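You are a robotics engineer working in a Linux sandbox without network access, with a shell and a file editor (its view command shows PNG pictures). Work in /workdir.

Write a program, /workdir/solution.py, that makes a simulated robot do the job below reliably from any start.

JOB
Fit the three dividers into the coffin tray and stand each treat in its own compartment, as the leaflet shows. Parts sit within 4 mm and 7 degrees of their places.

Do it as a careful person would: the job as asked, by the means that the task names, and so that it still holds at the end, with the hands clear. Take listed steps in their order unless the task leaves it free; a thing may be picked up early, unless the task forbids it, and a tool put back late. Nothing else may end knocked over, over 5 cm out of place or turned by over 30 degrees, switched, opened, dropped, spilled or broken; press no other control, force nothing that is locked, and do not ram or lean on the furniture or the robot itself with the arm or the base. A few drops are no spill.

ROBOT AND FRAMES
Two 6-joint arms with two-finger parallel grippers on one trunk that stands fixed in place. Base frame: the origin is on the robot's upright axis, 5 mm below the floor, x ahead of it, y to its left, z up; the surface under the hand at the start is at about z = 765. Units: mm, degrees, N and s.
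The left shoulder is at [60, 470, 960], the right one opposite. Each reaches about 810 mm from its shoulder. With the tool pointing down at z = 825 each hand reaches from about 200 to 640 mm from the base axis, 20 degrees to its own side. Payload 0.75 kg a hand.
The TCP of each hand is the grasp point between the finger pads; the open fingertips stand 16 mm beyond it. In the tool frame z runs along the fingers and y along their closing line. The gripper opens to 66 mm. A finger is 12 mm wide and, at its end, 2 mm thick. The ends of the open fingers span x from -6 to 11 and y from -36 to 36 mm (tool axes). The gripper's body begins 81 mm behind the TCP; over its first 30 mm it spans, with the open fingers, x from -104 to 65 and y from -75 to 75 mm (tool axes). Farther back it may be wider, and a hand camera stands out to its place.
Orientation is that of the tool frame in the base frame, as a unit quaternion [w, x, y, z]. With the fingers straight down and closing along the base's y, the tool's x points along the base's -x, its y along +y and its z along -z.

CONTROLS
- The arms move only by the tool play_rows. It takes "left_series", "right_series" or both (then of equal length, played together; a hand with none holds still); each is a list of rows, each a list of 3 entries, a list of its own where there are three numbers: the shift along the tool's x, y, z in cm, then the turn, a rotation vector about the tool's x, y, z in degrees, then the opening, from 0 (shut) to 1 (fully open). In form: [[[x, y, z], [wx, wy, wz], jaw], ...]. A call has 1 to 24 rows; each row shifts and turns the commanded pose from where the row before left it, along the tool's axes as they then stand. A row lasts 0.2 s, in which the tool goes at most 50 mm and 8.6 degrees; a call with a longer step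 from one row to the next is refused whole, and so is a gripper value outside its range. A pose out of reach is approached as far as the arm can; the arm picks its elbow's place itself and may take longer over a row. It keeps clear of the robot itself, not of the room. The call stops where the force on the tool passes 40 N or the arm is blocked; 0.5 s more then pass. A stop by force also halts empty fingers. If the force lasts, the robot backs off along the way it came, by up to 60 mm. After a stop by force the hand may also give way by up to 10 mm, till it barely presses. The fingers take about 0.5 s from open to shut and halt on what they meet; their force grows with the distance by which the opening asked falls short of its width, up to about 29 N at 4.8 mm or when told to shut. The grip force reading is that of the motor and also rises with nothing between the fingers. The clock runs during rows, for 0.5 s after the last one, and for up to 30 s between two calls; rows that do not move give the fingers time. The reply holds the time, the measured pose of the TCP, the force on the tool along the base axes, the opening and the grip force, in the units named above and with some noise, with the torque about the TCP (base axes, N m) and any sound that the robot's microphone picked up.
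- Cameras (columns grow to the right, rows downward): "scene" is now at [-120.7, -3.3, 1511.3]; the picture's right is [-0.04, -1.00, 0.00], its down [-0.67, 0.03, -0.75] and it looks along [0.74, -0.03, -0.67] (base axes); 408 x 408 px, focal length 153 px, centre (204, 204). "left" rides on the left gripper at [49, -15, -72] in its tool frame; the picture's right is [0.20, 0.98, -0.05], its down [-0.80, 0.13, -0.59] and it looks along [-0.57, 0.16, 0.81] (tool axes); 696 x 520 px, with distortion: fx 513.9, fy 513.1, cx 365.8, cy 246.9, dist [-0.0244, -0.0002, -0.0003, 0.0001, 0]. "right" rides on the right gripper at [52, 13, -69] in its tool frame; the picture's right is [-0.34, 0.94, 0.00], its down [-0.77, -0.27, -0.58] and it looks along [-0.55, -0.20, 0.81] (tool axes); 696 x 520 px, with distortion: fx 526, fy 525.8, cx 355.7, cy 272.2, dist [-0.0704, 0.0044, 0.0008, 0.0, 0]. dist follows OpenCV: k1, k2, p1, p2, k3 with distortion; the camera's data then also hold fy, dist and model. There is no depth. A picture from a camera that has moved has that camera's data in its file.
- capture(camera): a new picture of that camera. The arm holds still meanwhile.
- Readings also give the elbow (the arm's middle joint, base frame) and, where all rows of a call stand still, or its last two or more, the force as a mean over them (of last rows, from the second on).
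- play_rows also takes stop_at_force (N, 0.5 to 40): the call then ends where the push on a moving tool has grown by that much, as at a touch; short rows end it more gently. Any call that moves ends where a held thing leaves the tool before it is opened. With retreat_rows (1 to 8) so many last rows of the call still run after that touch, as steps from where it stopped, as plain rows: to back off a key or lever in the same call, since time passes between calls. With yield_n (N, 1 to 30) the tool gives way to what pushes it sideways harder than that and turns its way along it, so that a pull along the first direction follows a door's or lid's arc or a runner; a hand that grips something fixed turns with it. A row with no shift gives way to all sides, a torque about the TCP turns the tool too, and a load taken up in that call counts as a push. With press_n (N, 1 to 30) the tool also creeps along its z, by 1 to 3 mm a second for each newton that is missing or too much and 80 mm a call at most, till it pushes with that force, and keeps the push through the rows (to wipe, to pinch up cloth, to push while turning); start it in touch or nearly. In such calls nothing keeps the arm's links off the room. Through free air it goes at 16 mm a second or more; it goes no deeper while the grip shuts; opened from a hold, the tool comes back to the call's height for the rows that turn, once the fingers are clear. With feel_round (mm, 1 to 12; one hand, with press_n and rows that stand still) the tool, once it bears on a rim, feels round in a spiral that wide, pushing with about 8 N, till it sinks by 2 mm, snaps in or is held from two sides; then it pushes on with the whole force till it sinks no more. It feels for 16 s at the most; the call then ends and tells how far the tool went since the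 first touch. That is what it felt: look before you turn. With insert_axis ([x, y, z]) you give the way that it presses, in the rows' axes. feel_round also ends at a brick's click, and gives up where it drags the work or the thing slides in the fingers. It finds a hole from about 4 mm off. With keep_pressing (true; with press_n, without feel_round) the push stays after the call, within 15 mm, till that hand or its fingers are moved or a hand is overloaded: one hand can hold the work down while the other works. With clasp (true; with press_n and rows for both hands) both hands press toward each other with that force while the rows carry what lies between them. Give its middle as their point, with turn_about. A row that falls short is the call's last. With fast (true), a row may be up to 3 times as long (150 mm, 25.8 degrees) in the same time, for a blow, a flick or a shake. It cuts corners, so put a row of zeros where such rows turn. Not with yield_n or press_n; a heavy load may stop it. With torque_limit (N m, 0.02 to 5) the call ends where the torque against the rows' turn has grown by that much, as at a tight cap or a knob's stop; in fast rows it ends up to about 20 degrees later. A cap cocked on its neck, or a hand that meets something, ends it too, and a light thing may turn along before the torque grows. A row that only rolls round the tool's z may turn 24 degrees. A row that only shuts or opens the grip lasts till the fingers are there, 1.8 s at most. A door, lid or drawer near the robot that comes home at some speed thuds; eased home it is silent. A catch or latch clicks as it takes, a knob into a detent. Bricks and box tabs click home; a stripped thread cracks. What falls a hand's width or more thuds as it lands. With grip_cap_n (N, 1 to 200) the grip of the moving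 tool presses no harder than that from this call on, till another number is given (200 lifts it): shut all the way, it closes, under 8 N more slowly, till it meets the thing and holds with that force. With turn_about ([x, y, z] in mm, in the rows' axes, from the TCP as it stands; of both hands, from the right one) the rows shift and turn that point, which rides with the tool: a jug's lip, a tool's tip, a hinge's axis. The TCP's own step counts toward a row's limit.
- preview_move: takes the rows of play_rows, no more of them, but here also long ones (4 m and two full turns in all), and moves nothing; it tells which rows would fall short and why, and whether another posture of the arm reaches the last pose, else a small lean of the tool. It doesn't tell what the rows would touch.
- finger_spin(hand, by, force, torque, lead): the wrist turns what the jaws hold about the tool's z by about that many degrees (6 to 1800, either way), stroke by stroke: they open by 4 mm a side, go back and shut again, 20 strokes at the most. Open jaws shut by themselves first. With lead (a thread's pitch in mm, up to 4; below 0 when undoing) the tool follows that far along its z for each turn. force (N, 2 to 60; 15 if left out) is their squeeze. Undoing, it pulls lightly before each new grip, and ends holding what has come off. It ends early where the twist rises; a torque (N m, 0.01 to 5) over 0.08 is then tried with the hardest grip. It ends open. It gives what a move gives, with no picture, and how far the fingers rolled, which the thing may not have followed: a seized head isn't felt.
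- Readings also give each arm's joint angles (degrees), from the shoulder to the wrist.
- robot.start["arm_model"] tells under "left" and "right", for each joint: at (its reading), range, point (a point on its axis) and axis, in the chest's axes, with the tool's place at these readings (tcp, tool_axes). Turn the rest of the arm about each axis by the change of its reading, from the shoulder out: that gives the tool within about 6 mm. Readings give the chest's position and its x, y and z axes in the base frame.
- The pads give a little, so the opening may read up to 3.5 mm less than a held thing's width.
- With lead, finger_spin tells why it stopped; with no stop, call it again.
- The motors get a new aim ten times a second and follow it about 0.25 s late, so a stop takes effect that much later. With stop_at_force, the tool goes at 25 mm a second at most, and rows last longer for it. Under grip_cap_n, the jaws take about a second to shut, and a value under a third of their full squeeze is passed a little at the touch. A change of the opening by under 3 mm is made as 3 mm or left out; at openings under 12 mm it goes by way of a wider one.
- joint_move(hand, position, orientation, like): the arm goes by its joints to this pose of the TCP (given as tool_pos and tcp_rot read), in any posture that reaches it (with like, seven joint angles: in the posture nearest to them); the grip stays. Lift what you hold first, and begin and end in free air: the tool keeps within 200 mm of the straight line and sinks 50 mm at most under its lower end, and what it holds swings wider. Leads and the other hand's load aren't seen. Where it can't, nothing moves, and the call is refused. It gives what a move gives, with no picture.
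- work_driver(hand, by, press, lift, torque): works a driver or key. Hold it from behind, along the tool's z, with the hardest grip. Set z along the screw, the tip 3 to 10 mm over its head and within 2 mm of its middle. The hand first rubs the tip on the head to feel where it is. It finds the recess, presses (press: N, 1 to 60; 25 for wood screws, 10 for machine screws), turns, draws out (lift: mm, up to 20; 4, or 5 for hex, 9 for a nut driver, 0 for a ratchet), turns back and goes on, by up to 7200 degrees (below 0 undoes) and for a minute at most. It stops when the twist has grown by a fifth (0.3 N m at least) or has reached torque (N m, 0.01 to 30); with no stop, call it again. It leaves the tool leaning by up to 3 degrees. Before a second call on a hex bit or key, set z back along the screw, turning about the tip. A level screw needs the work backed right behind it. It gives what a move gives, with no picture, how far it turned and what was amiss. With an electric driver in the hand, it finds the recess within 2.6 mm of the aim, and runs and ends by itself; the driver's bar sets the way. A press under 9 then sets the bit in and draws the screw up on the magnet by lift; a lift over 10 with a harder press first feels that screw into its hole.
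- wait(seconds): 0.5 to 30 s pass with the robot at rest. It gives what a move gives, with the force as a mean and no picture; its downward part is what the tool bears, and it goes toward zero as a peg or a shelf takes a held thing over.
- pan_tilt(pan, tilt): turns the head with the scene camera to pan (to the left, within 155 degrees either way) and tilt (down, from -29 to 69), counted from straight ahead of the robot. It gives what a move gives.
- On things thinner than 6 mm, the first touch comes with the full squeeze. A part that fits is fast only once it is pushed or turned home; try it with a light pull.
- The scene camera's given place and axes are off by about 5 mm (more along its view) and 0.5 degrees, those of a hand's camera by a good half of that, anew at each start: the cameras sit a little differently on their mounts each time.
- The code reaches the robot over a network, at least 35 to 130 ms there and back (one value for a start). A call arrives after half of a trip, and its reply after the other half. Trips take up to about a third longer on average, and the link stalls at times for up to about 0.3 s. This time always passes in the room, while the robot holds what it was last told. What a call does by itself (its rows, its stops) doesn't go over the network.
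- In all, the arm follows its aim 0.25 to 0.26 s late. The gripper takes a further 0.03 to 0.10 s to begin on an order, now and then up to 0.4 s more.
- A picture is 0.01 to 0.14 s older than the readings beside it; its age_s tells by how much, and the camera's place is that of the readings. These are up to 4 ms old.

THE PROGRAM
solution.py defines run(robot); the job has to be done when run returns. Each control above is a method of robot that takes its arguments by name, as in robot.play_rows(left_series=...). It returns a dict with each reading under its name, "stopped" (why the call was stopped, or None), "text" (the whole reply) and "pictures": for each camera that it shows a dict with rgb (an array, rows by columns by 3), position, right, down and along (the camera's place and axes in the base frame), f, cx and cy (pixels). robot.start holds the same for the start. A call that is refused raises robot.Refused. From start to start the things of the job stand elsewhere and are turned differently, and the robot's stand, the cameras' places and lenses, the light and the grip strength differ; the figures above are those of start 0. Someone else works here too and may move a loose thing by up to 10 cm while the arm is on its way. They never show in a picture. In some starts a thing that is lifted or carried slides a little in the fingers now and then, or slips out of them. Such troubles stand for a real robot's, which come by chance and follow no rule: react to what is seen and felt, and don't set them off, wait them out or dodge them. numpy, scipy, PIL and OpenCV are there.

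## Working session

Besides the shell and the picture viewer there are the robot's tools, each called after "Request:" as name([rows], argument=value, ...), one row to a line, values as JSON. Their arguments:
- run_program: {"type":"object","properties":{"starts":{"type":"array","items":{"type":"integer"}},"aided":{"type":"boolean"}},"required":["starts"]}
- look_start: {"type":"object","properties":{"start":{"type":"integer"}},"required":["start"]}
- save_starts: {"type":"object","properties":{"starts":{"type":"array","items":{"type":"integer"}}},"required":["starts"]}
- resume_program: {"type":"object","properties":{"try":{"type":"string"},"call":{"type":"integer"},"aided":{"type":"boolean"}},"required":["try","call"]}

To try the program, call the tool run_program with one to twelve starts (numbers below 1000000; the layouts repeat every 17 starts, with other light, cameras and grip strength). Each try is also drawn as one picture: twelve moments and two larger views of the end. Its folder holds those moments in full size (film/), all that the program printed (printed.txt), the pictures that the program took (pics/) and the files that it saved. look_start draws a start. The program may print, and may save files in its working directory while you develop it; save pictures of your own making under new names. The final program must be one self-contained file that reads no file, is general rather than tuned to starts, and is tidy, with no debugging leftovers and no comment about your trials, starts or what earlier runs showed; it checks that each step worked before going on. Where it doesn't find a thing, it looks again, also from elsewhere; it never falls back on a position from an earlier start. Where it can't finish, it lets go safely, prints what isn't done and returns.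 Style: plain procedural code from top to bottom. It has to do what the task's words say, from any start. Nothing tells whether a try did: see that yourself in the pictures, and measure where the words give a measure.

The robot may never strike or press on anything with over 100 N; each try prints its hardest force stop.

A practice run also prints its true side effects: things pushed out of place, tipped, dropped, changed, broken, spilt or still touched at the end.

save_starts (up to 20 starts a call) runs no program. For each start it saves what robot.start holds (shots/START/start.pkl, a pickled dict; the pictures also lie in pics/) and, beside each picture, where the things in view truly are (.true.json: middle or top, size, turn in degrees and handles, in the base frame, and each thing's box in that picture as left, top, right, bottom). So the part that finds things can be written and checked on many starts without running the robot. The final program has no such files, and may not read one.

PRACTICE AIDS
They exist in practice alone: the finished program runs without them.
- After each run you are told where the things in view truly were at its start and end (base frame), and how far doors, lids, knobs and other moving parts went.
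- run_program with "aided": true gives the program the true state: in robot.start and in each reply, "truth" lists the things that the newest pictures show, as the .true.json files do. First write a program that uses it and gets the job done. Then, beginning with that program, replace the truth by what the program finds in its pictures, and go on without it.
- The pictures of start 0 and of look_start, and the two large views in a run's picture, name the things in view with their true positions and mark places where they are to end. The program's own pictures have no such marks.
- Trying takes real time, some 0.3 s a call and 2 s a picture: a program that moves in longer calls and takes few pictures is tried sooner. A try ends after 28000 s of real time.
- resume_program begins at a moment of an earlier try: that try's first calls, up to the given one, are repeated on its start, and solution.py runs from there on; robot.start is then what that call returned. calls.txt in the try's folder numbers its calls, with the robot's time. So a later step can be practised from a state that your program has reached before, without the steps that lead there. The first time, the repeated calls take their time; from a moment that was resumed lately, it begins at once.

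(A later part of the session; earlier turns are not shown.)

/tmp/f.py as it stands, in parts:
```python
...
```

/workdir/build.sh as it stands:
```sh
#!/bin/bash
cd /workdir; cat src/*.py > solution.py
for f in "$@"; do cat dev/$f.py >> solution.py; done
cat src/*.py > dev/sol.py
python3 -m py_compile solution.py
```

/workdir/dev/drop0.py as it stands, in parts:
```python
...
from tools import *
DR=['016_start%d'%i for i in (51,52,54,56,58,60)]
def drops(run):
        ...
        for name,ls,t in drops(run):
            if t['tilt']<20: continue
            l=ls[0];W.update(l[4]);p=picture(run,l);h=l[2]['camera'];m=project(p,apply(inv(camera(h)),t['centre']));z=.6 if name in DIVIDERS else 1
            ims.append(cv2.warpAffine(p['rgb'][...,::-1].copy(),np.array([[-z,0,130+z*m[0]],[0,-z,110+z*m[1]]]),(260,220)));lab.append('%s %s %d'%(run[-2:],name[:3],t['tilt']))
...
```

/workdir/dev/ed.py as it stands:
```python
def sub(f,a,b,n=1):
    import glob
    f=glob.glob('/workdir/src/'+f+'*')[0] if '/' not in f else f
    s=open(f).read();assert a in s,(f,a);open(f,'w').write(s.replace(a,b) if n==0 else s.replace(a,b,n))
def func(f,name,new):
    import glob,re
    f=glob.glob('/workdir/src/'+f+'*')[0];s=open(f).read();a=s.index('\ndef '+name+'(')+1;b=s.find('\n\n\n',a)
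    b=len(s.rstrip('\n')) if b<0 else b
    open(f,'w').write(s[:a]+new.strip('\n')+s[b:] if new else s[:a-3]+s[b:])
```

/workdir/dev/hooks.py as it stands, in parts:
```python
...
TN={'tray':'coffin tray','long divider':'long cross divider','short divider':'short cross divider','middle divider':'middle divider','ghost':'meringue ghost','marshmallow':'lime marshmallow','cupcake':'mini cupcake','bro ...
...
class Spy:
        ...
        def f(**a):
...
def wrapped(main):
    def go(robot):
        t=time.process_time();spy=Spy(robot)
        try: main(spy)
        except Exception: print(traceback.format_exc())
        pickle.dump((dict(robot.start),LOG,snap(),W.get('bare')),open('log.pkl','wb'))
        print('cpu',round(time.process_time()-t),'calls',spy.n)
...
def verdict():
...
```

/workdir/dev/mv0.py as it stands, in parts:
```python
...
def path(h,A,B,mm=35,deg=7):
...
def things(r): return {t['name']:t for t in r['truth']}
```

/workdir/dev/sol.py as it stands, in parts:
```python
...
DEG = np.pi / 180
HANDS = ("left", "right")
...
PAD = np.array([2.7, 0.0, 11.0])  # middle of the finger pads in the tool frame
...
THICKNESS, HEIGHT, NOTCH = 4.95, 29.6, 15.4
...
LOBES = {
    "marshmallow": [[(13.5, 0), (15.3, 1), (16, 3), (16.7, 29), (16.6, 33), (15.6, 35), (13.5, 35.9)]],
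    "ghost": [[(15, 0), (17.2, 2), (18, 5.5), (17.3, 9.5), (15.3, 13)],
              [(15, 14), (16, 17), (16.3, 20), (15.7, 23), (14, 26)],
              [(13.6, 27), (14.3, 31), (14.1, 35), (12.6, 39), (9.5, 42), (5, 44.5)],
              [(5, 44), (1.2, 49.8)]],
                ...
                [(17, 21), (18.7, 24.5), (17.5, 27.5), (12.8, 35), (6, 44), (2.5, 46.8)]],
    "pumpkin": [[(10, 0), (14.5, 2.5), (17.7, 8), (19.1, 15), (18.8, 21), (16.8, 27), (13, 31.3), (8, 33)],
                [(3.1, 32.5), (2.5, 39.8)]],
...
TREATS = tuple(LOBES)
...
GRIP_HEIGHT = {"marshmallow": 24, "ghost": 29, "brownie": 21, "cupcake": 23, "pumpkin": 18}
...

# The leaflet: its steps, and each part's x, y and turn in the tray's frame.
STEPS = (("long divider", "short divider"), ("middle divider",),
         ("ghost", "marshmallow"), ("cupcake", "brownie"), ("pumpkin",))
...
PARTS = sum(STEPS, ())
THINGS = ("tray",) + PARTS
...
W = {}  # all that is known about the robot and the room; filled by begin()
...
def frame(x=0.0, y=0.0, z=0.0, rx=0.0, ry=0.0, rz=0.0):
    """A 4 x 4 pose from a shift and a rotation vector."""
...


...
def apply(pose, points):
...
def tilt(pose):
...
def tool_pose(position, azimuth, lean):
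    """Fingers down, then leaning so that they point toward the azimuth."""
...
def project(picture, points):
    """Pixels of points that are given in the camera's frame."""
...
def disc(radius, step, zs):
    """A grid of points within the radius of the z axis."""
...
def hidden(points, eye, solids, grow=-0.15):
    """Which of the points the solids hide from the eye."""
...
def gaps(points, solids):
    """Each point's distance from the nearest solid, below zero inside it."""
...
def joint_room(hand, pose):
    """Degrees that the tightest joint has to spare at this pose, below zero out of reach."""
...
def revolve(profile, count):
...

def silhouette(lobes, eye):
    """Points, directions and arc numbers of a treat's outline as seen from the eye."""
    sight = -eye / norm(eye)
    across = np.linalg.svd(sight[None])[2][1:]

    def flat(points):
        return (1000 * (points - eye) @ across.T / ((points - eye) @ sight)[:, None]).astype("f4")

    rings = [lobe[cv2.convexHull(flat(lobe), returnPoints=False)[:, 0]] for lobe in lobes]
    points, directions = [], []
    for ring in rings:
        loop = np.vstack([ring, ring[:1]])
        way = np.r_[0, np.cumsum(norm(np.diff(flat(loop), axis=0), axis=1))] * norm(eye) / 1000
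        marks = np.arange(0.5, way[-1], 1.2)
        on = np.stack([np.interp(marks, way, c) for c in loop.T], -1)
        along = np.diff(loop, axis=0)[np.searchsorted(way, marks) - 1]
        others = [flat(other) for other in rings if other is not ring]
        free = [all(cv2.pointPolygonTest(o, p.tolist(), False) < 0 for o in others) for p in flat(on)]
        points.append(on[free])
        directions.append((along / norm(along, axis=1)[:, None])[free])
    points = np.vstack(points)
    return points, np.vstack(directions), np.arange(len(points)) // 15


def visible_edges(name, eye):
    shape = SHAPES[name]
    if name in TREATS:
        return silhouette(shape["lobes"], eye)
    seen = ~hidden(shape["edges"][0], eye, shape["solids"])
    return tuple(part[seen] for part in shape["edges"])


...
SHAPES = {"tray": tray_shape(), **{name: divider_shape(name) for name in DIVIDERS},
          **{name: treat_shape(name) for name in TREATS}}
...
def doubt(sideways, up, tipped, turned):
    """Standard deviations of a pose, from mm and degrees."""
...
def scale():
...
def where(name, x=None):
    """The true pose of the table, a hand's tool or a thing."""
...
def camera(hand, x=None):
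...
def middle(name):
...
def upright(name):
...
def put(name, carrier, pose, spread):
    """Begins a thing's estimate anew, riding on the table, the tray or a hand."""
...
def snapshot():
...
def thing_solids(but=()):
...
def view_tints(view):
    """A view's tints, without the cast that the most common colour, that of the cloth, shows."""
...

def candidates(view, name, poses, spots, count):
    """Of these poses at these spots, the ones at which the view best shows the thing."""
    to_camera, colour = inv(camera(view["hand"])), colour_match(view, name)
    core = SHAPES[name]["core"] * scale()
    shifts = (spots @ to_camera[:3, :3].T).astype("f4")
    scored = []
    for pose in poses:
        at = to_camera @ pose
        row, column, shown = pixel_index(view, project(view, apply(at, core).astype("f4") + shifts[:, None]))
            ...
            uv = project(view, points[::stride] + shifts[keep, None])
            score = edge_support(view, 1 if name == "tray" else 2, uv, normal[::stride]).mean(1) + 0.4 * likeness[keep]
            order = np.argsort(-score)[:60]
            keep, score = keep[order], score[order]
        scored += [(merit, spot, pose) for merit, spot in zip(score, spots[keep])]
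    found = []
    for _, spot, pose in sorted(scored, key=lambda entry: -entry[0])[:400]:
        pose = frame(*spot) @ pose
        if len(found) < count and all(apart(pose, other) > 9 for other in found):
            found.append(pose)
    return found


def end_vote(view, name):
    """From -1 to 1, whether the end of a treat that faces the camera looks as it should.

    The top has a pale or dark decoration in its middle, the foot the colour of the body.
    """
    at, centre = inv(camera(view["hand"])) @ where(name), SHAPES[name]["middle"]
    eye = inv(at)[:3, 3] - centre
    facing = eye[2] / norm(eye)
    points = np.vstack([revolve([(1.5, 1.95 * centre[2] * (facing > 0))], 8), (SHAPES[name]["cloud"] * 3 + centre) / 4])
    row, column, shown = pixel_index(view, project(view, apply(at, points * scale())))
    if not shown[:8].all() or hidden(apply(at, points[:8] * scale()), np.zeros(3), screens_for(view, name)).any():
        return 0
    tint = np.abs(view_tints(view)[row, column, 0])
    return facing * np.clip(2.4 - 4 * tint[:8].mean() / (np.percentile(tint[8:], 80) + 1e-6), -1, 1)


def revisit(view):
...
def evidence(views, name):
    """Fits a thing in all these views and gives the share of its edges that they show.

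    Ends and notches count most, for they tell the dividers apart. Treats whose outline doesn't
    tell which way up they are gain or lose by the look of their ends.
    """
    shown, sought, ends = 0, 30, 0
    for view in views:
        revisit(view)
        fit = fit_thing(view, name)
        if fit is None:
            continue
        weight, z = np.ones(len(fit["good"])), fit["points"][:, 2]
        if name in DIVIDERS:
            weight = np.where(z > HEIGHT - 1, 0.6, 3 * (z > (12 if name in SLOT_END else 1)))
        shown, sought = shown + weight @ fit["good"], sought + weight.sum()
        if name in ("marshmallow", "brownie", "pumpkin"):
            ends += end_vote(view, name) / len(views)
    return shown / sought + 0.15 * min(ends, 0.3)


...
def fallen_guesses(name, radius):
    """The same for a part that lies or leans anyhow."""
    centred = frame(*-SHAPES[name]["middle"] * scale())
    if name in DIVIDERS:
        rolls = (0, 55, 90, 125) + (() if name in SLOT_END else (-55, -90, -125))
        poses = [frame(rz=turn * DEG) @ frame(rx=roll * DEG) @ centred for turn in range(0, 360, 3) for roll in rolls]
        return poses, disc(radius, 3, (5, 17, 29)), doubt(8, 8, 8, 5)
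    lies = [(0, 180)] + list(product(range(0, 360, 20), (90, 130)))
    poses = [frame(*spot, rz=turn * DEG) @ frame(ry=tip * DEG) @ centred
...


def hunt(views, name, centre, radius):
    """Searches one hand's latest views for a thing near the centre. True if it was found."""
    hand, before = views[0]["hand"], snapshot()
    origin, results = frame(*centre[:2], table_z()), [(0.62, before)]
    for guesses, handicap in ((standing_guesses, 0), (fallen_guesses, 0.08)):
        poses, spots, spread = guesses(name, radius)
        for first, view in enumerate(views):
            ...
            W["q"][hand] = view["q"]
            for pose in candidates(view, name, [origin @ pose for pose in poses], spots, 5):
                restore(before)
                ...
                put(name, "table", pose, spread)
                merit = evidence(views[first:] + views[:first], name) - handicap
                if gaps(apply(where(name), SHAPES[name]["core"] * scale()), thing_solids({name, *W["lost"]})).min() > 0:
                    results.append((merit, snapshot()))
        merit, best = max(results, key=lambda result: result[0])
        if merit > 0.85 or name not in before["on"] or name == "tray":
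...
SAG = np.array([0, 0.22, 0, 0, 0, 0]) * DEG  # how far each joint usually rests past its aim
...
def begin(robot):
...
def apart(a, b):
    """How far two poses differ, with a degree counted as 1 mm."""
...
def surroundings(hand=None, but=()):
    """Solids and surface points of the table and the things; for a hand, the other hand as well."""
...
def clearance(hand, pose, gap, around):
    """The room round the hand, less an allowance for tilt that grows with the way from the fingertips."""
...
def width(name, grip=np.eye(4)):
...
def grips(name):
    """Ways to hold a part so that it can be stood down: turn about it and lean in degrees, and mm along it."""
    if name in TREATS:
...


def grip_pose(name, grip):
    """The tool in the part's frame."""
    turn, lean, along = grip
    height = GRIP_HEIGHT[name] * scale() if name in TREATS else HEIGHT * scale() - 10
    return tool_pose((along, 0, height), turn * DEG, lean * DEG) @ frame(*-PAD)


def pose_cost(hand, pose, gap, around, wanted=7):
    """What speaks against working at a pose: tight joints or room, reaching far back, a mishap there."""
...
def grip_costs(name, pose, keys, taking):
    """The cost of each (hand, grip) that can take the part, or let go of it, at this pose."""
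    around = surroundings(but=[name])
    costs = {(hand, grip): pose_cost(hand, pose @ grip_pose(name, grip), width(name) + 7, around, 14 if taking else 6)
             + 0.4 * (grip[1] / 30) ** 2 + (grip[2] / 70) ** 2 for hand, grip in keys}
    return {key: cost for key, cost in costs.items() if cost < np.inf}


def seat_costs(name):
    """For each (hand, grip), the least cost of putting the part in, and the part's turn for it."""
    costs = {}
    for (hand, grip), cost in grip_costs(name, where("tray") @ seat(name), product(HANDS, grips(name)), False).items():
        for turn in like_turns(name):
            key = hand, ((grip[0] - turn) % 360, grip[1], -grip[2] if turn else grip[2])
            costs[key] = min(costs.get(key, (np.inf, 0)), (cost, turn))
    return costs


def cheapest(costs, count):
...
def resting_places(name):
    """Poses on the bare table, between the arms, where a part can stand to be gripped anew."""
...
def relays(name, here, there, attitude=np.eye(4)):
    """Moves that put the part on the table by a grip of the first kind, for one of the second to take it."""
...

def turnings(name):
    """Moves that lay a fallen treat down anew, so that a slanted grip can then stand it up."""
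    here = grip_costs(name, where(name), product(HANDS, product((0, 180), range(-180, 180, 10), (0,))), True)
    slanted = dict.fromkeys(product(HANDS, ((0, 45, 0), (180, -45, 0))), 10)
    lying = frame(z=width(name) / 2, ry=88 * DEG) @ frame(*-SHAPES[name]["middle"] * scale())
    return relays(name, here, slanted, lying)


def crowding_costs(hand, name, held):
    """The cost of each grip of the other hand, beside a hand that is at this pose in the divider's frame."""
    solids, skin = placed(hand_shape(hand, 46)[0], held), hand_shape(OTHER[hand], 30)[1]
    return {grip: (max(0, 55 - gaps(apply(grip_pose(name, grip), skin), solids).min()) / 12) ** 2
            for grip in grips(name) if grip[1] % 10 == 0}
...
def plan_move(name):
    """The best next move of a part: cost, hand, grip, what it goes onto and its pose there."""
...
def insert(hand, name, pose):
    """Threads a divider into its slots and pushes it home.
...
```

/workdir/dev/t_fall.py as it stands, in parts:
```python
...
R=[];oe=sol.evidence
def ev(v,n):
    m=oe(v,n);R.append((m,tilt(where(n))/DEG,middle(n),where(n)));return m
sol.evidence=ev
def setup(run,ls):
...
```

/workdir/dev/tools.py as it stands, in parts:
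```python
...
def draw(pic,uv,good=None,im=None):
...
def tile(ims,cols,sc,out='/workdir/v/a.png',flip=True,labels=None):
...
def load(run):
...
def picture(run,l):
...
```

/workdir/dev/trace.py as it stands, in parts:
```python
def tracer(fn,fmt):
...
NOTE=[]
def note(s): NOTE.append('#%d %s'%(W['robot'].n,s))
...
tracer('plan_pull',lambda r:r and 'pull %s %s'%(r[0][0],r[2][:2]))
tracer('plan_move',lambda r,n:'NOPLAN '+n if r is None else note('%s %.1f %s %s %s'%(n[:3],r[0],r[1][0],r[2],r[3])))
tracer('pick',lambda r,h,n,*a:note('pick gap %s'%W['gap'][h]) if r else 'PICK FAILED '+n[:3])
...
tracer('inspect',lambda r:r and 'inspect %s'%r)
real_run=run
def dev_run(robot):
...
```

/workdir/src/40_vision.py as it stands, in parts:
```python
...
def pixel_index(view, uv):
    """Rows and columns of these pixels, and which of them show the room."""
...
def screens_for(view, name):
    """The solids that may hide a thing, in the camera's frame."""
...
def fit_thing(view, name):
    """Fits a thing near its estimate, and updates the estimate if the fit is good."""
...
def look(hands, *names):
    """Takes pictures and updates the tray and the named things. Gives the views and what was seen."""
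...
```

```bash
cd /workdir && cat > dev/mkresume.py <<'E'
# mkresume.py run call 'code' : writes dev/resume.py, which restores the state before capture `call` and runs code
import sys;sys.path.insert(0,'/workdir/dev')
from tools import *
import base64,zlib
run,n=sys.argv[1],int(sys.argv[2]);start,L,w,T=load(run)
l=next(l for l in L if l[0]>=n and l[1]=='capture');print('resume at call',l[0])
start=dict(start,pictures={c:dict(p,rgb=np.zeros_like(p['rgb'])) for c,p in start['pictures'].items()})
blob=base64.b64encode(zlib.compress(pickle.dumps((start,l[4],W['bare']))))
open('/workdir/dev/resume.py','w').write('''
import base64,zlib
def resumed(robot):
    start,w,bare=pickle.loads(zlib.decompress(base64.b64decode(%r)))
    robot.start=start;begin(robot);W.update(w);W['bare']=bare;W['searching']=False
    for h in HANDS: W['sag'][h]=SAG
    try: exec(%r,globals())
    finally: open('notes.txt','w').write('\\n'.join(NOTE)+'\\n')
    if TRUTH: verdict()
run=wrapped(resumed)
'''%(blob,sys.argv[3]))
E
sed -i "s/pickle.dump((dict(robot.start),LOG/pickle.dump((dict(spy.start),LOG/" dev/hooks.py
python3 - <<'E'
s=open('/workdir/dev/trace.py').read()
s=s.replace("note('%s %.1f %s %s %s'%(n[:3],r[0],r[1][0],r[2],r[3])))","(note if upright(n) else str)('%s %.1f %s u%d lean%d %s'%(n[:3],r[0],r[1][0],r[2][0,3],180-tilt(r[2])/DEG,r[3])))")
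s=s.replace("real_run=run","tracer('hand_over',lambda r,h,n:'hand_over %s'%r)\nreal_run=run")
open('/workdir/dev/trace.py','w').write(s)
E
python3 dev/mkresume.py 017_start64 197 "bring('middle divider')" && ./build.sh hooks trace resume; sed -n 195,199p runs/017_start64/calls.txt
```

```text
resume at call 197
195 390.0 s play_rows
196 391.1 s pan_tilt
197 391.2 s capture
198 397.7 s play_rows
199 398.7 s play_rows
```

Request:
resume_program(try="017_start64", call=197, aided=true)

```text
start 64: the program ran to its end; ended at 536 s after 94 calls; force stops 0; side effects: none; picture: runs/020_start64/film.png
truly, at the start (base frame, mm): coffin tray middle [544.0, 13.0, 786.0], turned -74.0 degrees; long cross divider middle [438.0, 213.0, 791.0], turned 159.0 degrees; short cross divider middle [471.0, 297.0, 791.0], turned 159.0 degrees; middle divider middle [454.0, 255.0, 791.0], turned 159.0 degrees; meringue ghost middle [511.0, -194.0, 803.0], turned -174.0 degrees; lime marshmallow middle [661.0, -260.0, 795.0], turned -44.0 degrees; mini cupcake middle [569.0, -242.0, 801.0], turned -100.0 degrees; cobweb brownie middle [637.0, -179.0, 792.0], turned 80.0 degrees; pumpkin cake middle [510.0, -264.0, 798.0], turned -59.0 degrees; divider holder middle [454.0, 255.0, 776.0], turned -111.0 degrees; white serving slab middle [584.0, -229.0, 772.0], turned -91.0 degrees; sweets board leaflet middle [797.0, -75.0, 898.0], turned -77.0 degrees
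truly, at the end (base frame, mm): coffin tray middle [543.0, 13.0, 786.0], turned -74.0 degrees; long cross divider middle [528.0, 66.0, 794.0], turned 16.0 degrees; short cross divider middle [554.0, -29.0, 794.0], turned 16.0 degrees; middle divider middle [532.0, 50.0, 794.0], turned -74.0 degrees; meringue ghost middle [511.0, -194.0, 803.0], turned -174.0 degrees; lime marshmallow middle [661.0, -260.0, 795.0], turned -44.0 degrees; mini cupcake middle [569.0, -242.0, 801.0], turned -100.0 degrees; cobweb brownie middle [637.0, -179.0, 792.0], turned 80.0 degrees; pumpkin cake middle [510.0, -264.0, 798.0], turned -59.0 degrees; divider holder middle [455.0, 257.0, 776.0], turned -111.0 degrees; white serving slab middle [584.0, -229.0, 772.0], turned -91.0 degrees; sweets board leaflet middle [797.0, -75.0, 898.0], turned -77.0 degrees; blueberry middle [883.0, 229.0, 828.0], turned -21.0 degrees; blueberry middle [892.0, 220.0, 829.0], turned -54.0 degrees; cantaloupe chunk middle [887.0, 253.0, 812.0], turned 16.0 degrees; strawberry middle [875.0, 286.0, 839.0], turned 17.0 degrees
truly, parts that move: pizza box lid turns from 0 (shut) to 125 (open) degrees: -0 at the start, -0 to -0 on the way, -0 at the end; straw box flap turns from 0 (shut) to 88 (open) degrees: 0 at the start, 0 to 0 on the way, 0 at the end
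3-3 mid 4.0 l u-31 lean89 right
14-32 hand_over True
32-32 other dest table
VERDICT FAIL lon 1.1/0/0 sho 1.3/0/0 mid 0.8/0/0 gho 307.6/99/0 mar 394.4/0/0 cup 269.2/0/0 bro 227.0/0/0 pum 198.4/0/0
cpu 10 calls 94
```

View /workdir/runs/020_start64/film.png

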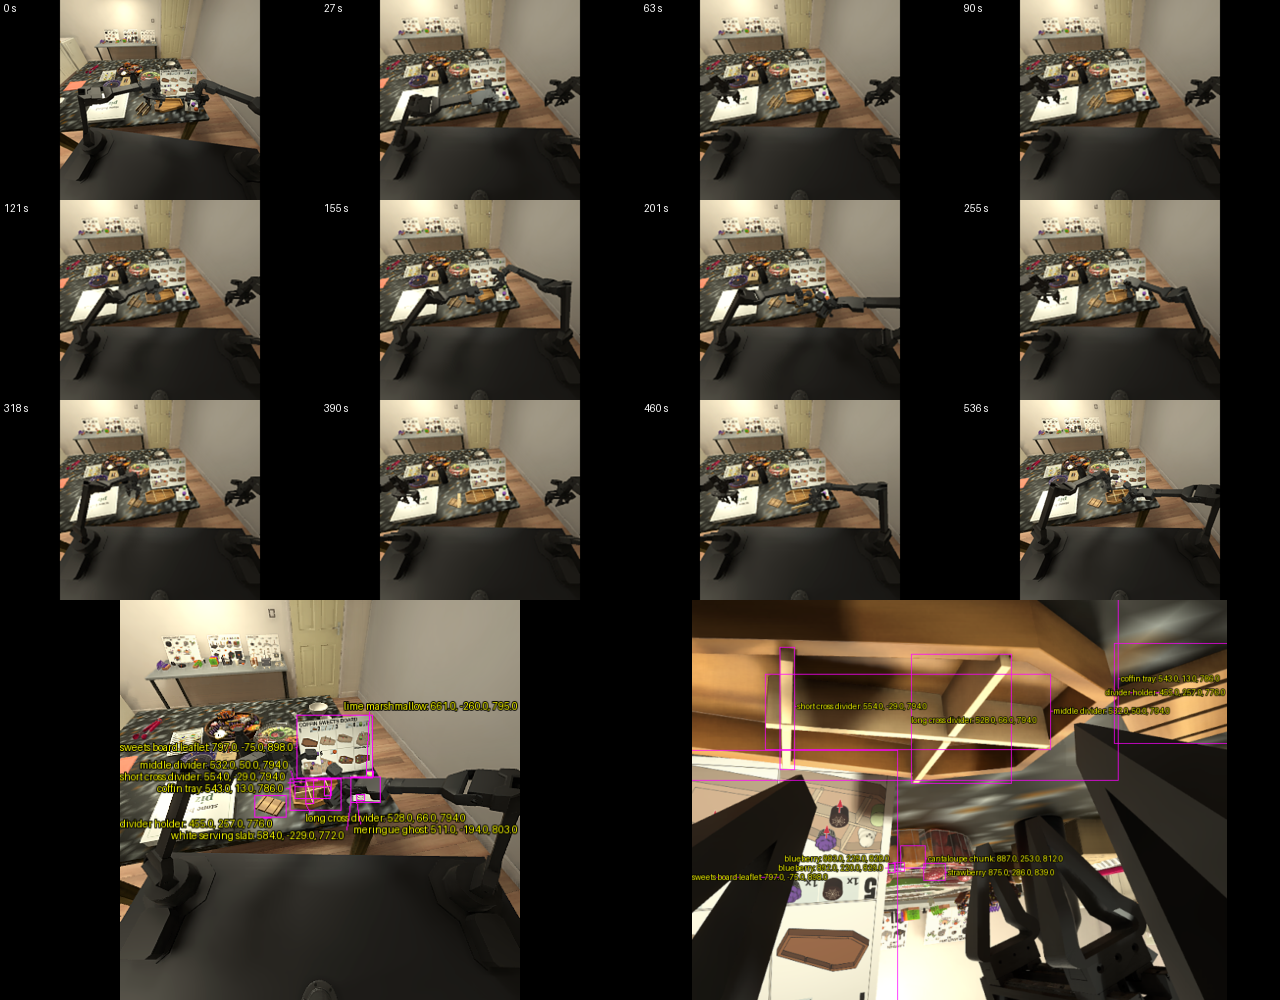

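```bash
cd /workdir; cp -r src bak/src_020; cat > dev/t1.py <<'E'
import sys;sys.path.insert(0,'/workdir/dev')
from t_fall import *
ims=[];lab=[]
for r,nm in [a.split(':') for a in sys.argv[1:]]:
    run='016_start'+r
    for name,ls,t in drops(run):
        if name[:3]!=nm: continue
        views=setup(run,ls);R.clear();ok=hunt(views,name,middle(name),125)
        near=[x for x in R if norm(x[2]-t['centre'])<15];b=max(near,key=lambda x:x[0]);put(name,'table',b[3],doubt(1,1,1,0))
        print(r,nm,t['tilt'],sorted({(round(x[0],2),int(x[1])) for x in near})[::-1][:8])
        for v in views:
            revisit(v);f=fit_thing(v,name);m=project(v,apply(inv(camera(v['hand'])),middle(name)));z=2 if name in TREATS else .5
            im=draw(v,f['uv'][::2],f['good'][::2]) if f else v['rgb'][...,::-1].copy()
            ims.append(cv2.warpAffine(im,np.array([[-z,0,100+z*m[0]],[0,-z,100+z*m[1]]]),(200,200)));lab.append('%s %d %.2f'%(r,b[1],end_vote(v,name) if name in TREATS else 0))
tile(ims,6,1,flip=False,labels=lab)
E
python3 dev/t1.py 51:pum 52:pum 54:mar 54:bro 58:bro 56:pum | sed 's/np.float64//g'
```

```text
51 pum 135 [((0.86), 0), ((0.85), 0), ((0.84), 0)]
52 pum 99 [((0.83), 176), ((0.81), 128), ((0.79), 124), ((0.76), 139), ((0.76), 85), ((0.73), 94), ((0.73), 86), ((0.72), 135)]
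54 mar 0 [((0.85), 178), ((0.84), 178), ((0.83), 178), ((0.79), 175), ((0.79), 0), ((0.78), 0), ((0.67), 90), ((0.66), 92)]
54 bro 86 [((0.7), 86), ((0.69), 74), ((0.63), 78), ((0.62), 147), ((0.62), 144), ((0.6), 137), ((0.6), 135), ((0.6), 122)]
58 bro 86 [((0.62), 92), ((0.59), 87), ((0.58), 82), ((0.55), 172), ((0.48), 0), ((0.45), 87), ((0.44), 130), ((0.41), 96)]
56 pum 0 [((0.87), 0), ((0.86), 0)]
```

View /workdir/v/a.png

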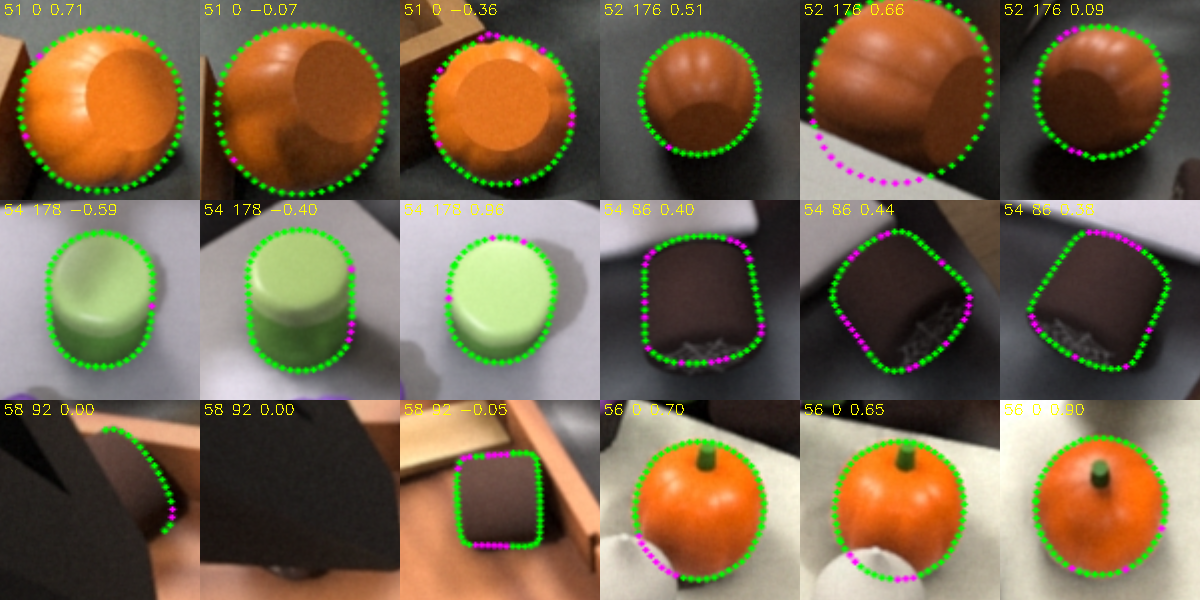

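```bash
cd /workdir && python3 - <<'E'
import sys;sys.path.insert(0,'dev')
from ed import *
sub('00','''
# The leaflet:''','''TOP_TINT = {"marshmallow": 0.22, "brownie": 0.11, "pumpkin": 0.36}  # their tops are less red or green than this

# The leaflet:''')
func('55','end_vote','''
def end_vote(view, name):
    """From -1 to 1, whether the end of a treat that faces the camera has the tint that it should."""
    at, centre = inv(camera(view["hand"])) @ where(name), SHAPES[name]["middle"]
    eye = inv(at)[:3, 3] - centre
    facing = eye[2] / norm(eye)
    points = apply(at, disc(3, 1, (1.95 * centre[2] * (facing > 0),)) * scale())
    row, column, shown = pixel_index(view, project(view, points))
    if not shown.all() or hidden(points, np.zeros(3), screens_for(view, name)).any():
        return 0
    tint = np.percentile(np.abs(view_tints(view)[row, column, 0]), 30)
    return facing * np.clip(4 - 4 * tint / TOP_TINT[name], -1, 1)
''')
sub('55','''    """Fits a thing in all these views and gives the share of its edges that they show.

    Ends and notches count most, for they tell the dividers apart. Treats whose outline doesn't
    tell which way up they are gain or lose by the look of their ends.
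''','''    """Fits a thing in all these views. Gives the share of its edges that they show, and their end votes.

    Ends and notches count most, for they tell the dividers apart.
''')
sub('55','if name in ("marshmallow", "brownie", "pumpkin"):','if name in TOP_TINT:')
sub('55','return shown / sought + 0.15 * min(ends, 0.3)','return shown / sought, ends')
sub('55','[(0.62, before)]','[(0, before)]')
sub('55','(fallen_guesses, 0.08)','(fallen_guesses, 0.05)')
sub('55','''                merit = evidence(views[first:] + views[:first], name) - handicap
                if gaps(apply(where(name), SHAPES[name]["core"] * scale()), thing_solids({name, *W["lost"]})).min() > 0:
                    results.append((merit, snapshot()))
''','''                share, ends = evidence(views[first:] + views[:first], name)
                if share - handicap > 0.62 and vacant(name, where(name)):
                    results.append((share - handicap + 0.15 * ends, snapshot()))
''')
sub('55','''def candidates(''','''def vacant(name, pose):
    """Whether a thing at this pose would be clear of the other things."""
    return gaps(apply(pose, SHAPES[name]["core"] * scale()), thing_solids({name, *W["lost"]})).min() > 0


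def candidates(''')
sub('55','''all(apart(pose, other) > 9 for other in found):''','''all(apart(pose, other) > 9 for other in found) and vacant(name, pose):''')
func('20','silhouette','''
def silhouette(lobes, rims, eye):
    """Points, directions and arc numbers of a treat's outline as seen from the eye, and of these rims."""
    sight = -eye / norm(eye)
    across = np.linalg.svd(sight[None])[2][1:]

    def flat(points):
        return (1000 * (points - eye) @ across.T / ((points - eye) @ sight)[:, None]).astype("f4")

    rings = [lobe[cv2.convexHull(flat(lobe), returnPoints=False)[:, 0]] for lobe in lobes]
    points, directions = [], []
    for number, ring in enumerate(rings + rims):
        loop = np.vstack([ring, ring[:1]])
        way = np.r_[0, np.cumsum(norm(np.diff(flat(loop), axis=0), axis=1))] * norm(eye) / 1000
        marks = np.arange(0.5, way[-1], 1.2)
        on = np.stack([np.interp(marks, way, c) for c in loop.T], -1)
        along = np.diff(loop, axis=0)[np.searchsorted(way, marks) - 1]
        others = [flat(other) for other in rings if other is not ring and number < len(rings)]
        free = [all(cv2.pointPolygonTest(o, p.tolist(), False) < 0 for o in others) for p in flat(on)]
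        points.append(on[free])
        directions.append((along / norm(along, axis=1)[:, None])[free])
    points = np.vstack(points)
    return points, np.vstack(directions), np.arange(len(points)) // 15
''')
sub('20','''        return silhouette(shape["lobes"], eye)''','''        sole = [revolve(LOBES[name][0][:1], 60)] if name == "pumpkin" and eye[2] < -0.2 * norm(eye) else []
        return silhouette(shape["lobes"], sole, eye)''')
sub('/workdir/dev/t_fall.py',"R.append((m,","R.append((m[0]+.15*m[1],")
E
./build.sh hooks trace; (python3 dev/t_fall.py 012 mar bro pum > /tmp/a.txt 2>&1 &  python3 dev/t_fall.py 345 mar bro pum > /tmp/b.txt 2>&1; wait); cat /tmp/a.txt /tmp/b.txt
```

```text
51 mar 86 -> 85 [-2.  1.  5.] good 0.94(11) bad 0.64(114,6mm) 5s
51 bro 0 -> 0 [-2.  1.  3.] good 1.01(10) bad 0.68(0,129mm) 1s
51 pum 135 -> 89 [-6. -4.  6.] good 0.00(0) bad 0.91(89,9mm) 6s
52 mar 0 -> 0 [3. 1. 2.] good 0.97(15) bad 0.00(0,0mm) 2s
52 bro 86 -> 84 [ 5. -1.  1.] good 0.80(8) bad 0.64(99,6mm) 12s
52 pum 99 -> 0 [-2.  1.  8.] good 0.00(0) bad 0.75(84,7mm) 5s
54 mar 0 -> 0 [ 2. -1.  3.] good 0.96(15) bad 0.00(0,0mm) 1s
54 bro 86 -> False good 0.74(2) bad 0.67(122,6mm) 16s
54 pum 0 -> 0 [ 8.  2. -1.] good 0.91(4) bad 0.93(0,8mm) 1s
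56 mar 95 -> 95 [3. 1. 4.] good 0.99(5) bad 0.77(82,5mm) 4s
56 bro 86 -> 87 [ 5. -1.  1.] good 0.86(6) bad 0.69(165,5mm) 11s
56 pum 0 -> 0 [ 7. -2. -3.] good 0.00(0) bad 0.94(0,8mm) 1s
58 mar 0 -> 0 [-4.  3.  0.] good 1.01(15) bad 0.00(0,0mm) 1s
58 bro 86 -> 86 [-5.  4.  1.] good 0.69(4) bad 0.55(90,152mm) 14s
58 pum 0 -> 0 [-5.  2.  2.] good 0.95(14) bad 0.53(0,41mm) 1s
60 mar 180 -> 178 [-1.  2.  3.] good 0.95(1) bad 0.82(121,10mm) 5s
60 bro 86 -> 83 [ 1.  5. -0.] good 0.69(7) bad 0.68(95,11mm) 14s
60 pum 0 -> 0 [-0.  4.  1.] good 0.96(13) bad 0.47(0,106mm) 1s
```

```bash
cd /workdir && python3 - <<'E'
import sys;sys.path.insert(0,'dev')
from ed import *
sub('00','[[(10, 0), (14.5, 2.5)','[[(11.3, 0), (14.5, 2.5)')
sub('55','product(range(0, 360, 20), (90, 130))','product(range(0, 360, 15), (100, 135) if name == "pumpkin" else (90,))')
E
./build.sh hooks trace; python3 dev/t1.py 51:pum 52:pum | sed 's/np.float64//g'
```

```text
51 pum 135 [((1.0), 135), ((0.99), 136), ((0.9), 97), ((0.9), 96), ((0.89), 104), ((0.87), 94), ((0.85), 0), ((0.84), 0)]
52 pum 99 [((0.78), 151), ((0.78), 94), ((0.75), 127), ((0.74), 85), ((0.74), 0), ((0.73), 136), ((0.73), 88), ((0.73), 87)]
```

View /workdir/v/a.png

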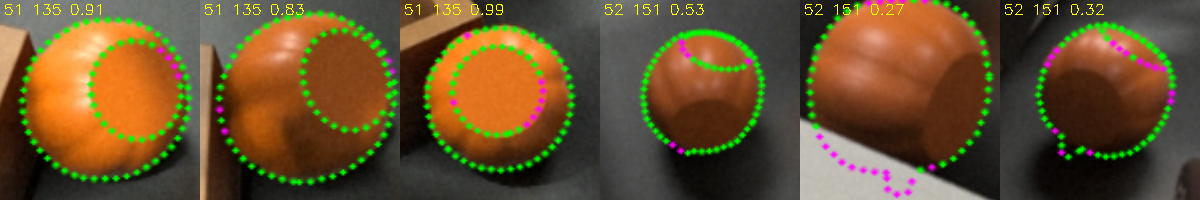

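```bash
cd /workdir && python3 - <<'E'
import sys;sys.path.insert(0,'dev')
from ed import *
sub('55','for guesses, handicap in ((standing_guesses, 0), (fallen_guesses, 0.05)):','for guesses, count, handicap in ((standing_guesses, 5, 0), (fallen_guesses, 9, 0.05)):')
sub('55','spots, 5):','spots, count):')
sub('/workdir/dev/t_fall.py',"        views=setup(run,ls)","        if t['tilt']<20: continue\n        views=setup(run,ls)")
s=open('dev/t_fall.py').read()+'''        if ok:
            t0=time.time();W['searching']=False;r=plan_move(name) if where('tray')[0,3]<1500 else 0
            print('    plan',r and '%.1f %s u%d wl%d %s tilt %d'%(r[0],r[1][0],r[2][0,3],180-tilt(where(name)@r[2])/DEG,r[3],-1 if r[4] is None else tilt(r[4])/DEG),'%ds'%(time.time()-t0),ls[0][0],flush=True)
            pickle.dump({k:v for k,v in W.items() if k not in('robot','lens','hand shapes')},open('/tmp/fall_%s_%s.pkl'%(run[-2:],name[:3]),'wb'))
'''
open('dev/t_fall.py','w').write(s)
E
./build.sh hooks trace; (python3 dev/t_fall.py 0125 > /tmp/a.txt 2>&1 &  python3 dev/t_fall.py 34 > /tmp/b.txt 2>&1; wait); cat /tmp/a.txt /tmp/b.txt | tr -d '\n' | sed 's/\([56][0-9] [a-z][a-z][a-z] [0-9]* ->\)/\n\1/g'
```

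```text
51 mar 86 -> 85 [-2.  1.  5.] good 0.94(23) bad 0.65(154,10mm) 6s    plan 5.8 l u-6 wl35 tray tilt 0 2s 165
51 cup 80 -> 84 [-3.  1.  4.] good 0.90(11) bad 0.85(92,3mm) 5s    plan 25.2 r u-10 wl15 table tilt 88 1s 192
51 pum 135 -> 135 [-4. -2.  7.] good 0.87(2) bad 1.00(135,8mm) 8s    plan None 0s 249
52 sho 121 -> 118 [ 6. -1. -3.] good 0.89(9) bad 0.85(118,7mm) 28s    plan 6.8 r u-42 wl28 left tilt -1 0s 84
52 mid 90 -> 85 [ 5.  1. -0.] good 0.88(7) bad 0.74(14,62mm) 41s    plan 4.0 r u27 wl4 left tilt -1 1s 113
52 gho 97 -> 98 [3. 2. 5.] good 0.87(9) bad 0.81(91,7mm) 16s    plan None 0s 141
52 bro 86 -> 84 [ 5. -1.  1.] good 0.81(17) bad 0.67(164,11mm) 10s    plan 7.6 l u-9 wl44 table tilt 0 1s 231
52 pum 99 -> 97 [-4.  2.  4.] good 0.83(5) bad 0.82(171,3mm) 7s    plan 19.1 l u-6 wl50 table tilt 0 0s 260
54 lon 110 -> 110 [4. 2. 2.] good 0.90(3) bad 0.77(0,66mm) 24s    plan 5.7 l u-67 wl30 right tilt -1 0s 55
54 sho 61 -> 62 [3. 3. 1.] good 0.93(10) bad 0.85(0,71mm) 20s    plan 0 0s 82
54 mid 90 -> 89 [2. 3. 2.] good 0.95(25) bad 0.55(0,136mm) 40s    plan 0 0s 109
54 gho 97 -> 98 [ 3. -1.  4.] good 0.79(9) bad 0.51(90,14mm) 21s    plan 0 0s 138
54 bro 86 -> 80 [ 5. -1.  1.] good 0.77(3) bad 0.73(78,7mm) 10s    plan 0 0s 224
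60 mid 90 -> 88 [-1.  5. -2.] good 0.92(20) bad 0.81(15,74mm) 33s    plan 4.0 l u-29 wl1 right tilt -1 1s 115
60 gho 97 -> 95 [ 1.  3. -1.] good 0.81(12) bad 0.59(76,7mm) 13s    plan None 0s 145
60 mar 180 -> 178 [-1.  2.  3.] good 0.94(1) bad 0.76(114,3mm) 4s    plan None 0s 174
60 bro 86 -> 84 [ 2.  5. -1.] good 0.69(11) bad 0.67(95,7mm) 10s    plan 4.9 r u-7 wl29 tray tilt 0 1s 231
56 lon 103 -> 102 [ 8. -2. -2.] good 0.00(0) bad 0.91(141,103mm) 32s    plan 5.9 r u68 wl12 left tilt -1 0s 56
56 mid 90 -> 90 [ 7. -2. -0.] good 0.91(8) bad 0.91(90,7mm) 41s    plan 4.0 r u-60 wl0 left tilt -1 1s 110
56 mar 95 -> 96 [5. 1. 4.] good 1.00(16) bad 0.78(82,5mm) 6s    plan None 0s 167
56 bro 86 -> 87 [ 4. -2.  1.] good 0.89(10) bad 0.82(89,7mm) 9s    plan None 0s 226
58 lon 90 -> 90 [-6.  2.  1.] good 0.92(10) bad 0.92(89,7mm) 26s    plan 4.4 l u-30 wl0 right tilt -1 1s 55
58 sho 90 -> 90 [-6.  2. -0.] good 0.95(13) bad 0.65(119,105mm) 25s    plan 6.6 l u-47 wl0 right tilt -1 0s 84
58 mid 91 -> 89 [-6.  3.  0.] good 0.94(8) bad 0.65(126,92mm) 61s    plan 4.1 l u64 wl0 right tilt -1 0s 113
58 gho 97 -> 99 [-7.  4.  5.] good 0.00(0) bad 0.89(99,9mm) 20s    plan 40.8 r u-8 wl20 table tilt 88 0s 143
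58 bro 86 -> 77 [-1. 14. -8.] good 0.52(2) bad 0.68(77,16mm) 11s    plan 6.0 l u-5 wl32 tray tilt 0 1s 229
```

```bash
cd /workdir && cat > dev/t2.py <<'E'
import sys;sys.path.insert(0,'/workdir/dev')
from tools import *
np.set_printoptions(precision=0)
for a in sys.argv[1:]:
    r,nm=a.split(':');load('016_start'+r);W.update(pickle.load(open(f'/tmp/fall_{r}_{nm}.pkl','rb')));name=[n for n in PARTS if n[:3]==nm][0]
    around=surroundings(but=[name]);o=[]
    for h in HANDS:
        for g in product((0,180),range(-180,180,10),(0,)):
            p=where(name)@grip_pose(name,g)
            if p[2,2]<-.4: o.append((joint_room(h,p),clearance(h,p,width(name)+7,around),h[0],g[0],g[1]))
    ax=where(name)[:2,2]
    print(a,middle(name),'top az %d'%(np.arctan2(ax[1],ax[0])/DEG),'in tray',apply(inv(where('tray')),middle(name)),'best room %.0f'%max(o)[0],'best clear %.0f'%max(x[1] for x in o),'both',max([x[1] for x in o if x[0]>0],default=None),len(resting_places(name)),len(turnings(name)), bool(plan_move(name)))
E
python3 dev/t2.py 51:pum 52:gho 60:gho 60:mar 56:mar 56:bro
```

```text
51:pum [458. -88. 788.] top az 69 in tray [154.  36.  21.] best room 27 best clear 5 both 4.6038520069126605 24 0 False
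52:gho [473.  23. 777.] top az 26 in tray [-150.   59.   19.] best room 16 best clear 3 both -3.9323871946286637 24 0 False
60:gho [413. -22. 790.] top az 101 in tray [-48. -52.  22.] best room 24 best clear -4 both -4.3827552526885825 24 0 False
60:mar [ 366. -141.  788.] top az -142 in tray [ 77. -80.  21.] best room 35 best clear 8 both 8.489809143802177 24 0 False
56:mar [475.  96. 773.] top az 16 in tray [-159.   52.   22.] best room 21 best clear -2 both -3.5352925186223843 24 0 False
56:bro [444.  82. 771.] top az -49 in tray [-158.   20.   20.] best room 25 best clear 1 both -0.15909114472019326 24 0 False
```

```bash
cd /workdir && python3 - <<'E'
import sys;sys.path.insert(0,'dev')
from ed import *
func('70','grip_pose','''
def grip_pose(name, grip):
    """The tool in the part's frame."""
    turn, lean, off = grip
    pad = (0, off, GRIP_HEIGHT[name] * scale()) if name in TREATS else (off, 0, HEIGHT * scale() - 10)
    return tool_pose(pad, turn * DEG, lean * DEG) @ frame(*-PAD)
''')
sub('70','and lean in degrees, and mm along it."""','and lean in degrees, and mm off its middle."""')
func('70','turnings','''
def turnings(name):
    """Moves that lay a fallen treat down in the open, so that a slanted grip can then turn it further."""
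    keys = product(HANDS, product((0, 180), range(-220, 221, 10), (-7, 0, 7)))
    here = {key: cost + abs(key[1][2]) / 2 for key, cost in grip_costs(name, where(name), keys, True).items()}
    plans = []
    for tip in {88, max(88, round(tilt(where(name)) / DEG))}:
        slanted = dict.fromkeys(product(HANDS, ((0, tip - 43, 0), (180, 43 - tip, 0))), tip - 78)
        lying = frame(z=width(name) / 2, ry=tip * DEG) @ frame(*-SHAPES[name]["middle"] * scale())
        plans += relays(name, here, slanted, lying)
    return plans
''')
sub('70','''    costs = {(hand, grip): pose_cost(hand, pose @ grip_pose(name, grip), width(name) + 7, around, 14 if taking else 6)
             + 0.4 * (grip[1] / 30) ** 2 + (grip[2] / 70) ** 2 for hand, grip in keys}
    return {key: cost for key, cost in costs.items() if cost < np.inf}
''','''    costs = {}
    for hand, grip in keys:
        tool = pose @ grip_pose(name, grip)
        cost = pose_cost(hand, tool, width(name) + 7, around, 14 if taking else 6)
        if cost < np.inf:
            costs[hand, grip] = cost + 1.5 * (np.pi - tilt(tool)) ** 2 + (grip[2] / 70) ** 2
    return costs
''')
sub('/workdir/dev/t2.py',"bool(plan_move(name))","(lambda r:r and (round(r[0]),r[1],r[3],round(tilt(r[4])/DEG)))(plan_move(name))")
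E
./build.sh hooks trace; python3 dev/t2.py 51:pum 52:gho 60:gho 60:mar 56:mar 56:bro | cut -d' ' -f1,20-; python3 dev/mkresume.py 016_start52 266 "
for n in PARTS:
    t=TRUTH.get(TN[n])
    if t: put(n,'table',frame(*t['centre'][:2],table_z()),doubt(5,5,5,5))
W['lost']=set(PARTS);recover();survey=lambda:True;begin=lambda r:0;real_run(W['robot'])" && ./build.sh hooks trace resume
```

```text
51:pum 5 both 4.6038520069126605 24 17 (66, 'right', 'table', 136)
52:gho 16 best clear 3 both -3.9323871946286637 24 31 (30, 'left', 'table', 88)
60:gho both -4.3827552526885825 24 0 None
60:mar best clear 8 both 8.489809143802177 24 16 (109, 'right', 'table', 178)
56:mar 21 best clear -2 both -3.5352925186223843 24 23 (25, 'left', 'table', 88)
56:bro 25 best clear 1 both -0.15909114472019326 24 7 (24, 'left', 'table', 88)
resume at call 266
```

Request:
resume_program(try="016_start52", call=266, aided=true)

```text
start 52: the program ran to its end; ended at 1362 s after 470 calls; force stops 0; side effects: board treat ghost was dropped, not set down; picture: runs/021_start52/film.png
truly, at the start (base frame, mm): coffin tray middle [468.0, -138.0, 774.0], turned -69.0 degrees; long cross divider middle [469.0, -422.0, 778.0], turned 160.0 degrees; short cross divider middle [485.0, -343.0, 778.0], turned 160.0 degrees; middle divider middle [471.0, -380.0, 778.0], turned 160.0 degrees; meringue ghost middle [553.0, 84.0, 790.0], turned -81.0 degrees; lime marshmallow middle [424.0, 108.0, 784.0], turned 169.0 degrees; mini cupcake middle [420.0, 50.0, 789.0], turned -84.0 degrees; cobweb brownie middle [554.0, 158.0, 781.0], turned -71.0 degrees; pumpkin cake middle [488.0, 108.0, 786.0], turned 17.0 degrees; white serving slab middle [481.0, 110.0, 762.0], turned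 -77.0 degrees; divider holder middle [471.0, -380.0, 765.0], turned -110.0 degrees; flask cap middle [763.0, 213.0, 979.0], turned 111.0 degrees
truly, at the end (base frame, mm): coffin tray middle [463.0, -97.0, 774.0], turned -62.0 degrees; long cross divider middle [440.0, -54.0, 781.0], turned -152.0 degrees; short cross divider middle [471.0, -311.0, 767.0], turned 160.0 degrees; middle divider middle [447.0, -130.0, 792.0], turned 27.0 degrees; meringue ghost middle [459.0, 71.0, 781.0], turned 79.0 degrees; lime marshmallow middle [404.0, 98.0, 784.0], turned 157.0 degrees; mini cupcake middle [374.0, 22.0, 780.0], turned -87.0 degrees; cobweb brownie middle [394.0, 193.0, 775.0], turned -143.0 degrees; pumpkin cake middle [450.0, 237.0, 776.0], turned 70.0 degrees; divider holder middle [469.0, -382.0, 765.0], turned -110.0 degrees; pizza box lid middle [598.0, 453.0, 796.0], turned to -0.0 degrees (shut 0.0, open 125.0); pizza box middle [582.0, 453.0, 778.0], turned 87.0 degrees
truly, parts that move: pizza box lid turns from 0 (shut) to 125 (open) degrees: -0 at the start, -0 to -0 on the way, -0 at the end
10-10 hunt lon 2
10-10 hunt sho 8
10-10 hunt mid 88
20-20 hunt mar 0
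20-20 hunt cup 0
20-20 hunt bro 84
20-20 hunt pum 164
20-20 hunt gho 99
81-81 hunt sho 93
84-84 sho 9.0 r u42 lean89 left
95-111 hand_over True
111-111 other dest table
155-226 INSERT FAILED sho
228-228 other dest tray
233-237 INSERT FAILED sho
239-239 other dest tray
244-272 INSERT FAILED sho
274-274 other dest table
318-393 INSERT FAILED sho
395-395 other dest tray
400-430 INSERT FAILED sho
432-432 other dest None
433-439 sho>table inf
432-439 PUT AWAY
450-450 hunt sho 145
453-453 NOPLAN short divider
466-466 hunt gho 102
469-469 NOPLAN short divider
Not in place: short divider, middle divider, ghost, marshmallow, cupcake, brownie, pumpkin
VERDICT FAIL lon 0.7/0/0 sho 180.9/48/119 mid 66.9/88/90 gho 83.6/140/97 mar 135.7/0/0 cup 151.6/0/0 bro 302.6/0/86 pum 408.4/0/99
cpu 315 calls 470
```

```bash
cd /workdir && cat > dev/rehunt.py <<'E'
# rehunt.py run lastcall nviews name : redo a hunt offline and draw the best results
import sys;sys.path.insert(0,'/workdir/dev')
from t_fall import *
run,n,k=sys.argv[1],int(sys.argv[2]),int(sys.argv[3]);name=[x for x in THINGS if x.startswith(sys.argv[4])][0]
start,L,w,T=load(run);ls=[l for l in L if l[1]=='capture' and l[0]<=n][-k:];W.update(ls[0][4]);h=ls[0][2]['camera'];views=[]
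for l in L:
    if l[0]<=n:
        for x in l[3].get('truth',[]): T[x['name']]=x
for l in ls:
    p=picture(run,l);W['robot'].capture=lambda camera:{'pictures':{h:p}};views+=look([h])[0]
c=middle(sys.argv[5] if sys.argv[5:] else name);print('lost',W['lost'],c,T.get(TN[name],{}).get('centre'));ok=hunt(views,name,c,125)
for r in sorted(R,key=lambda r:-r[0])[:6]: print('%.2f %d'%r[:2],r[2])
ims=[]
for v in views:
    revisit(v);f=fit_thing(v,name);ims.append(draw(v,f['uv'],f['good']) if f else v['rgb'][...,::-1].copy())
tile(ims,3,.6)
E
python3 dev/rehunt.py 021_start52 81 3 sho; python3 dev/rehunt.py 021_start52 10 3 sho "long divider"
```

```text
lost {'short divider'} [ 480. -425.  767.] [471.0, -311.0, 767.0]
0.75 89 [ 451. -361.  773.]
0.74 126 [ 488. -378.  768.]
0.66 126 [ 489. -378.  767.]
0.62 21 [ 497. -350.  787.]
0.59 97 [ 444. -358.  772.]
0.58 37 [ 494. -348.  772.]
lost {'pumpkin', 'long divider', 'ghost', 'cupcake', 'brownie', 'middle divider', 'marshmallow', 'short divider'} [ 467. -423.  773.] [471.0, -311.0, 768.0]
0.67 6 [ 474. -423.  777.]
0.67 12 [ 469. -421.  781.]
0.64 11 [ 464. -420.  788.]
0.64 9 [ 471. -422.  777.]
0.64 5 [ 460. -419.  796.]
0.63 8 [ 465. -421.  787.]
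```

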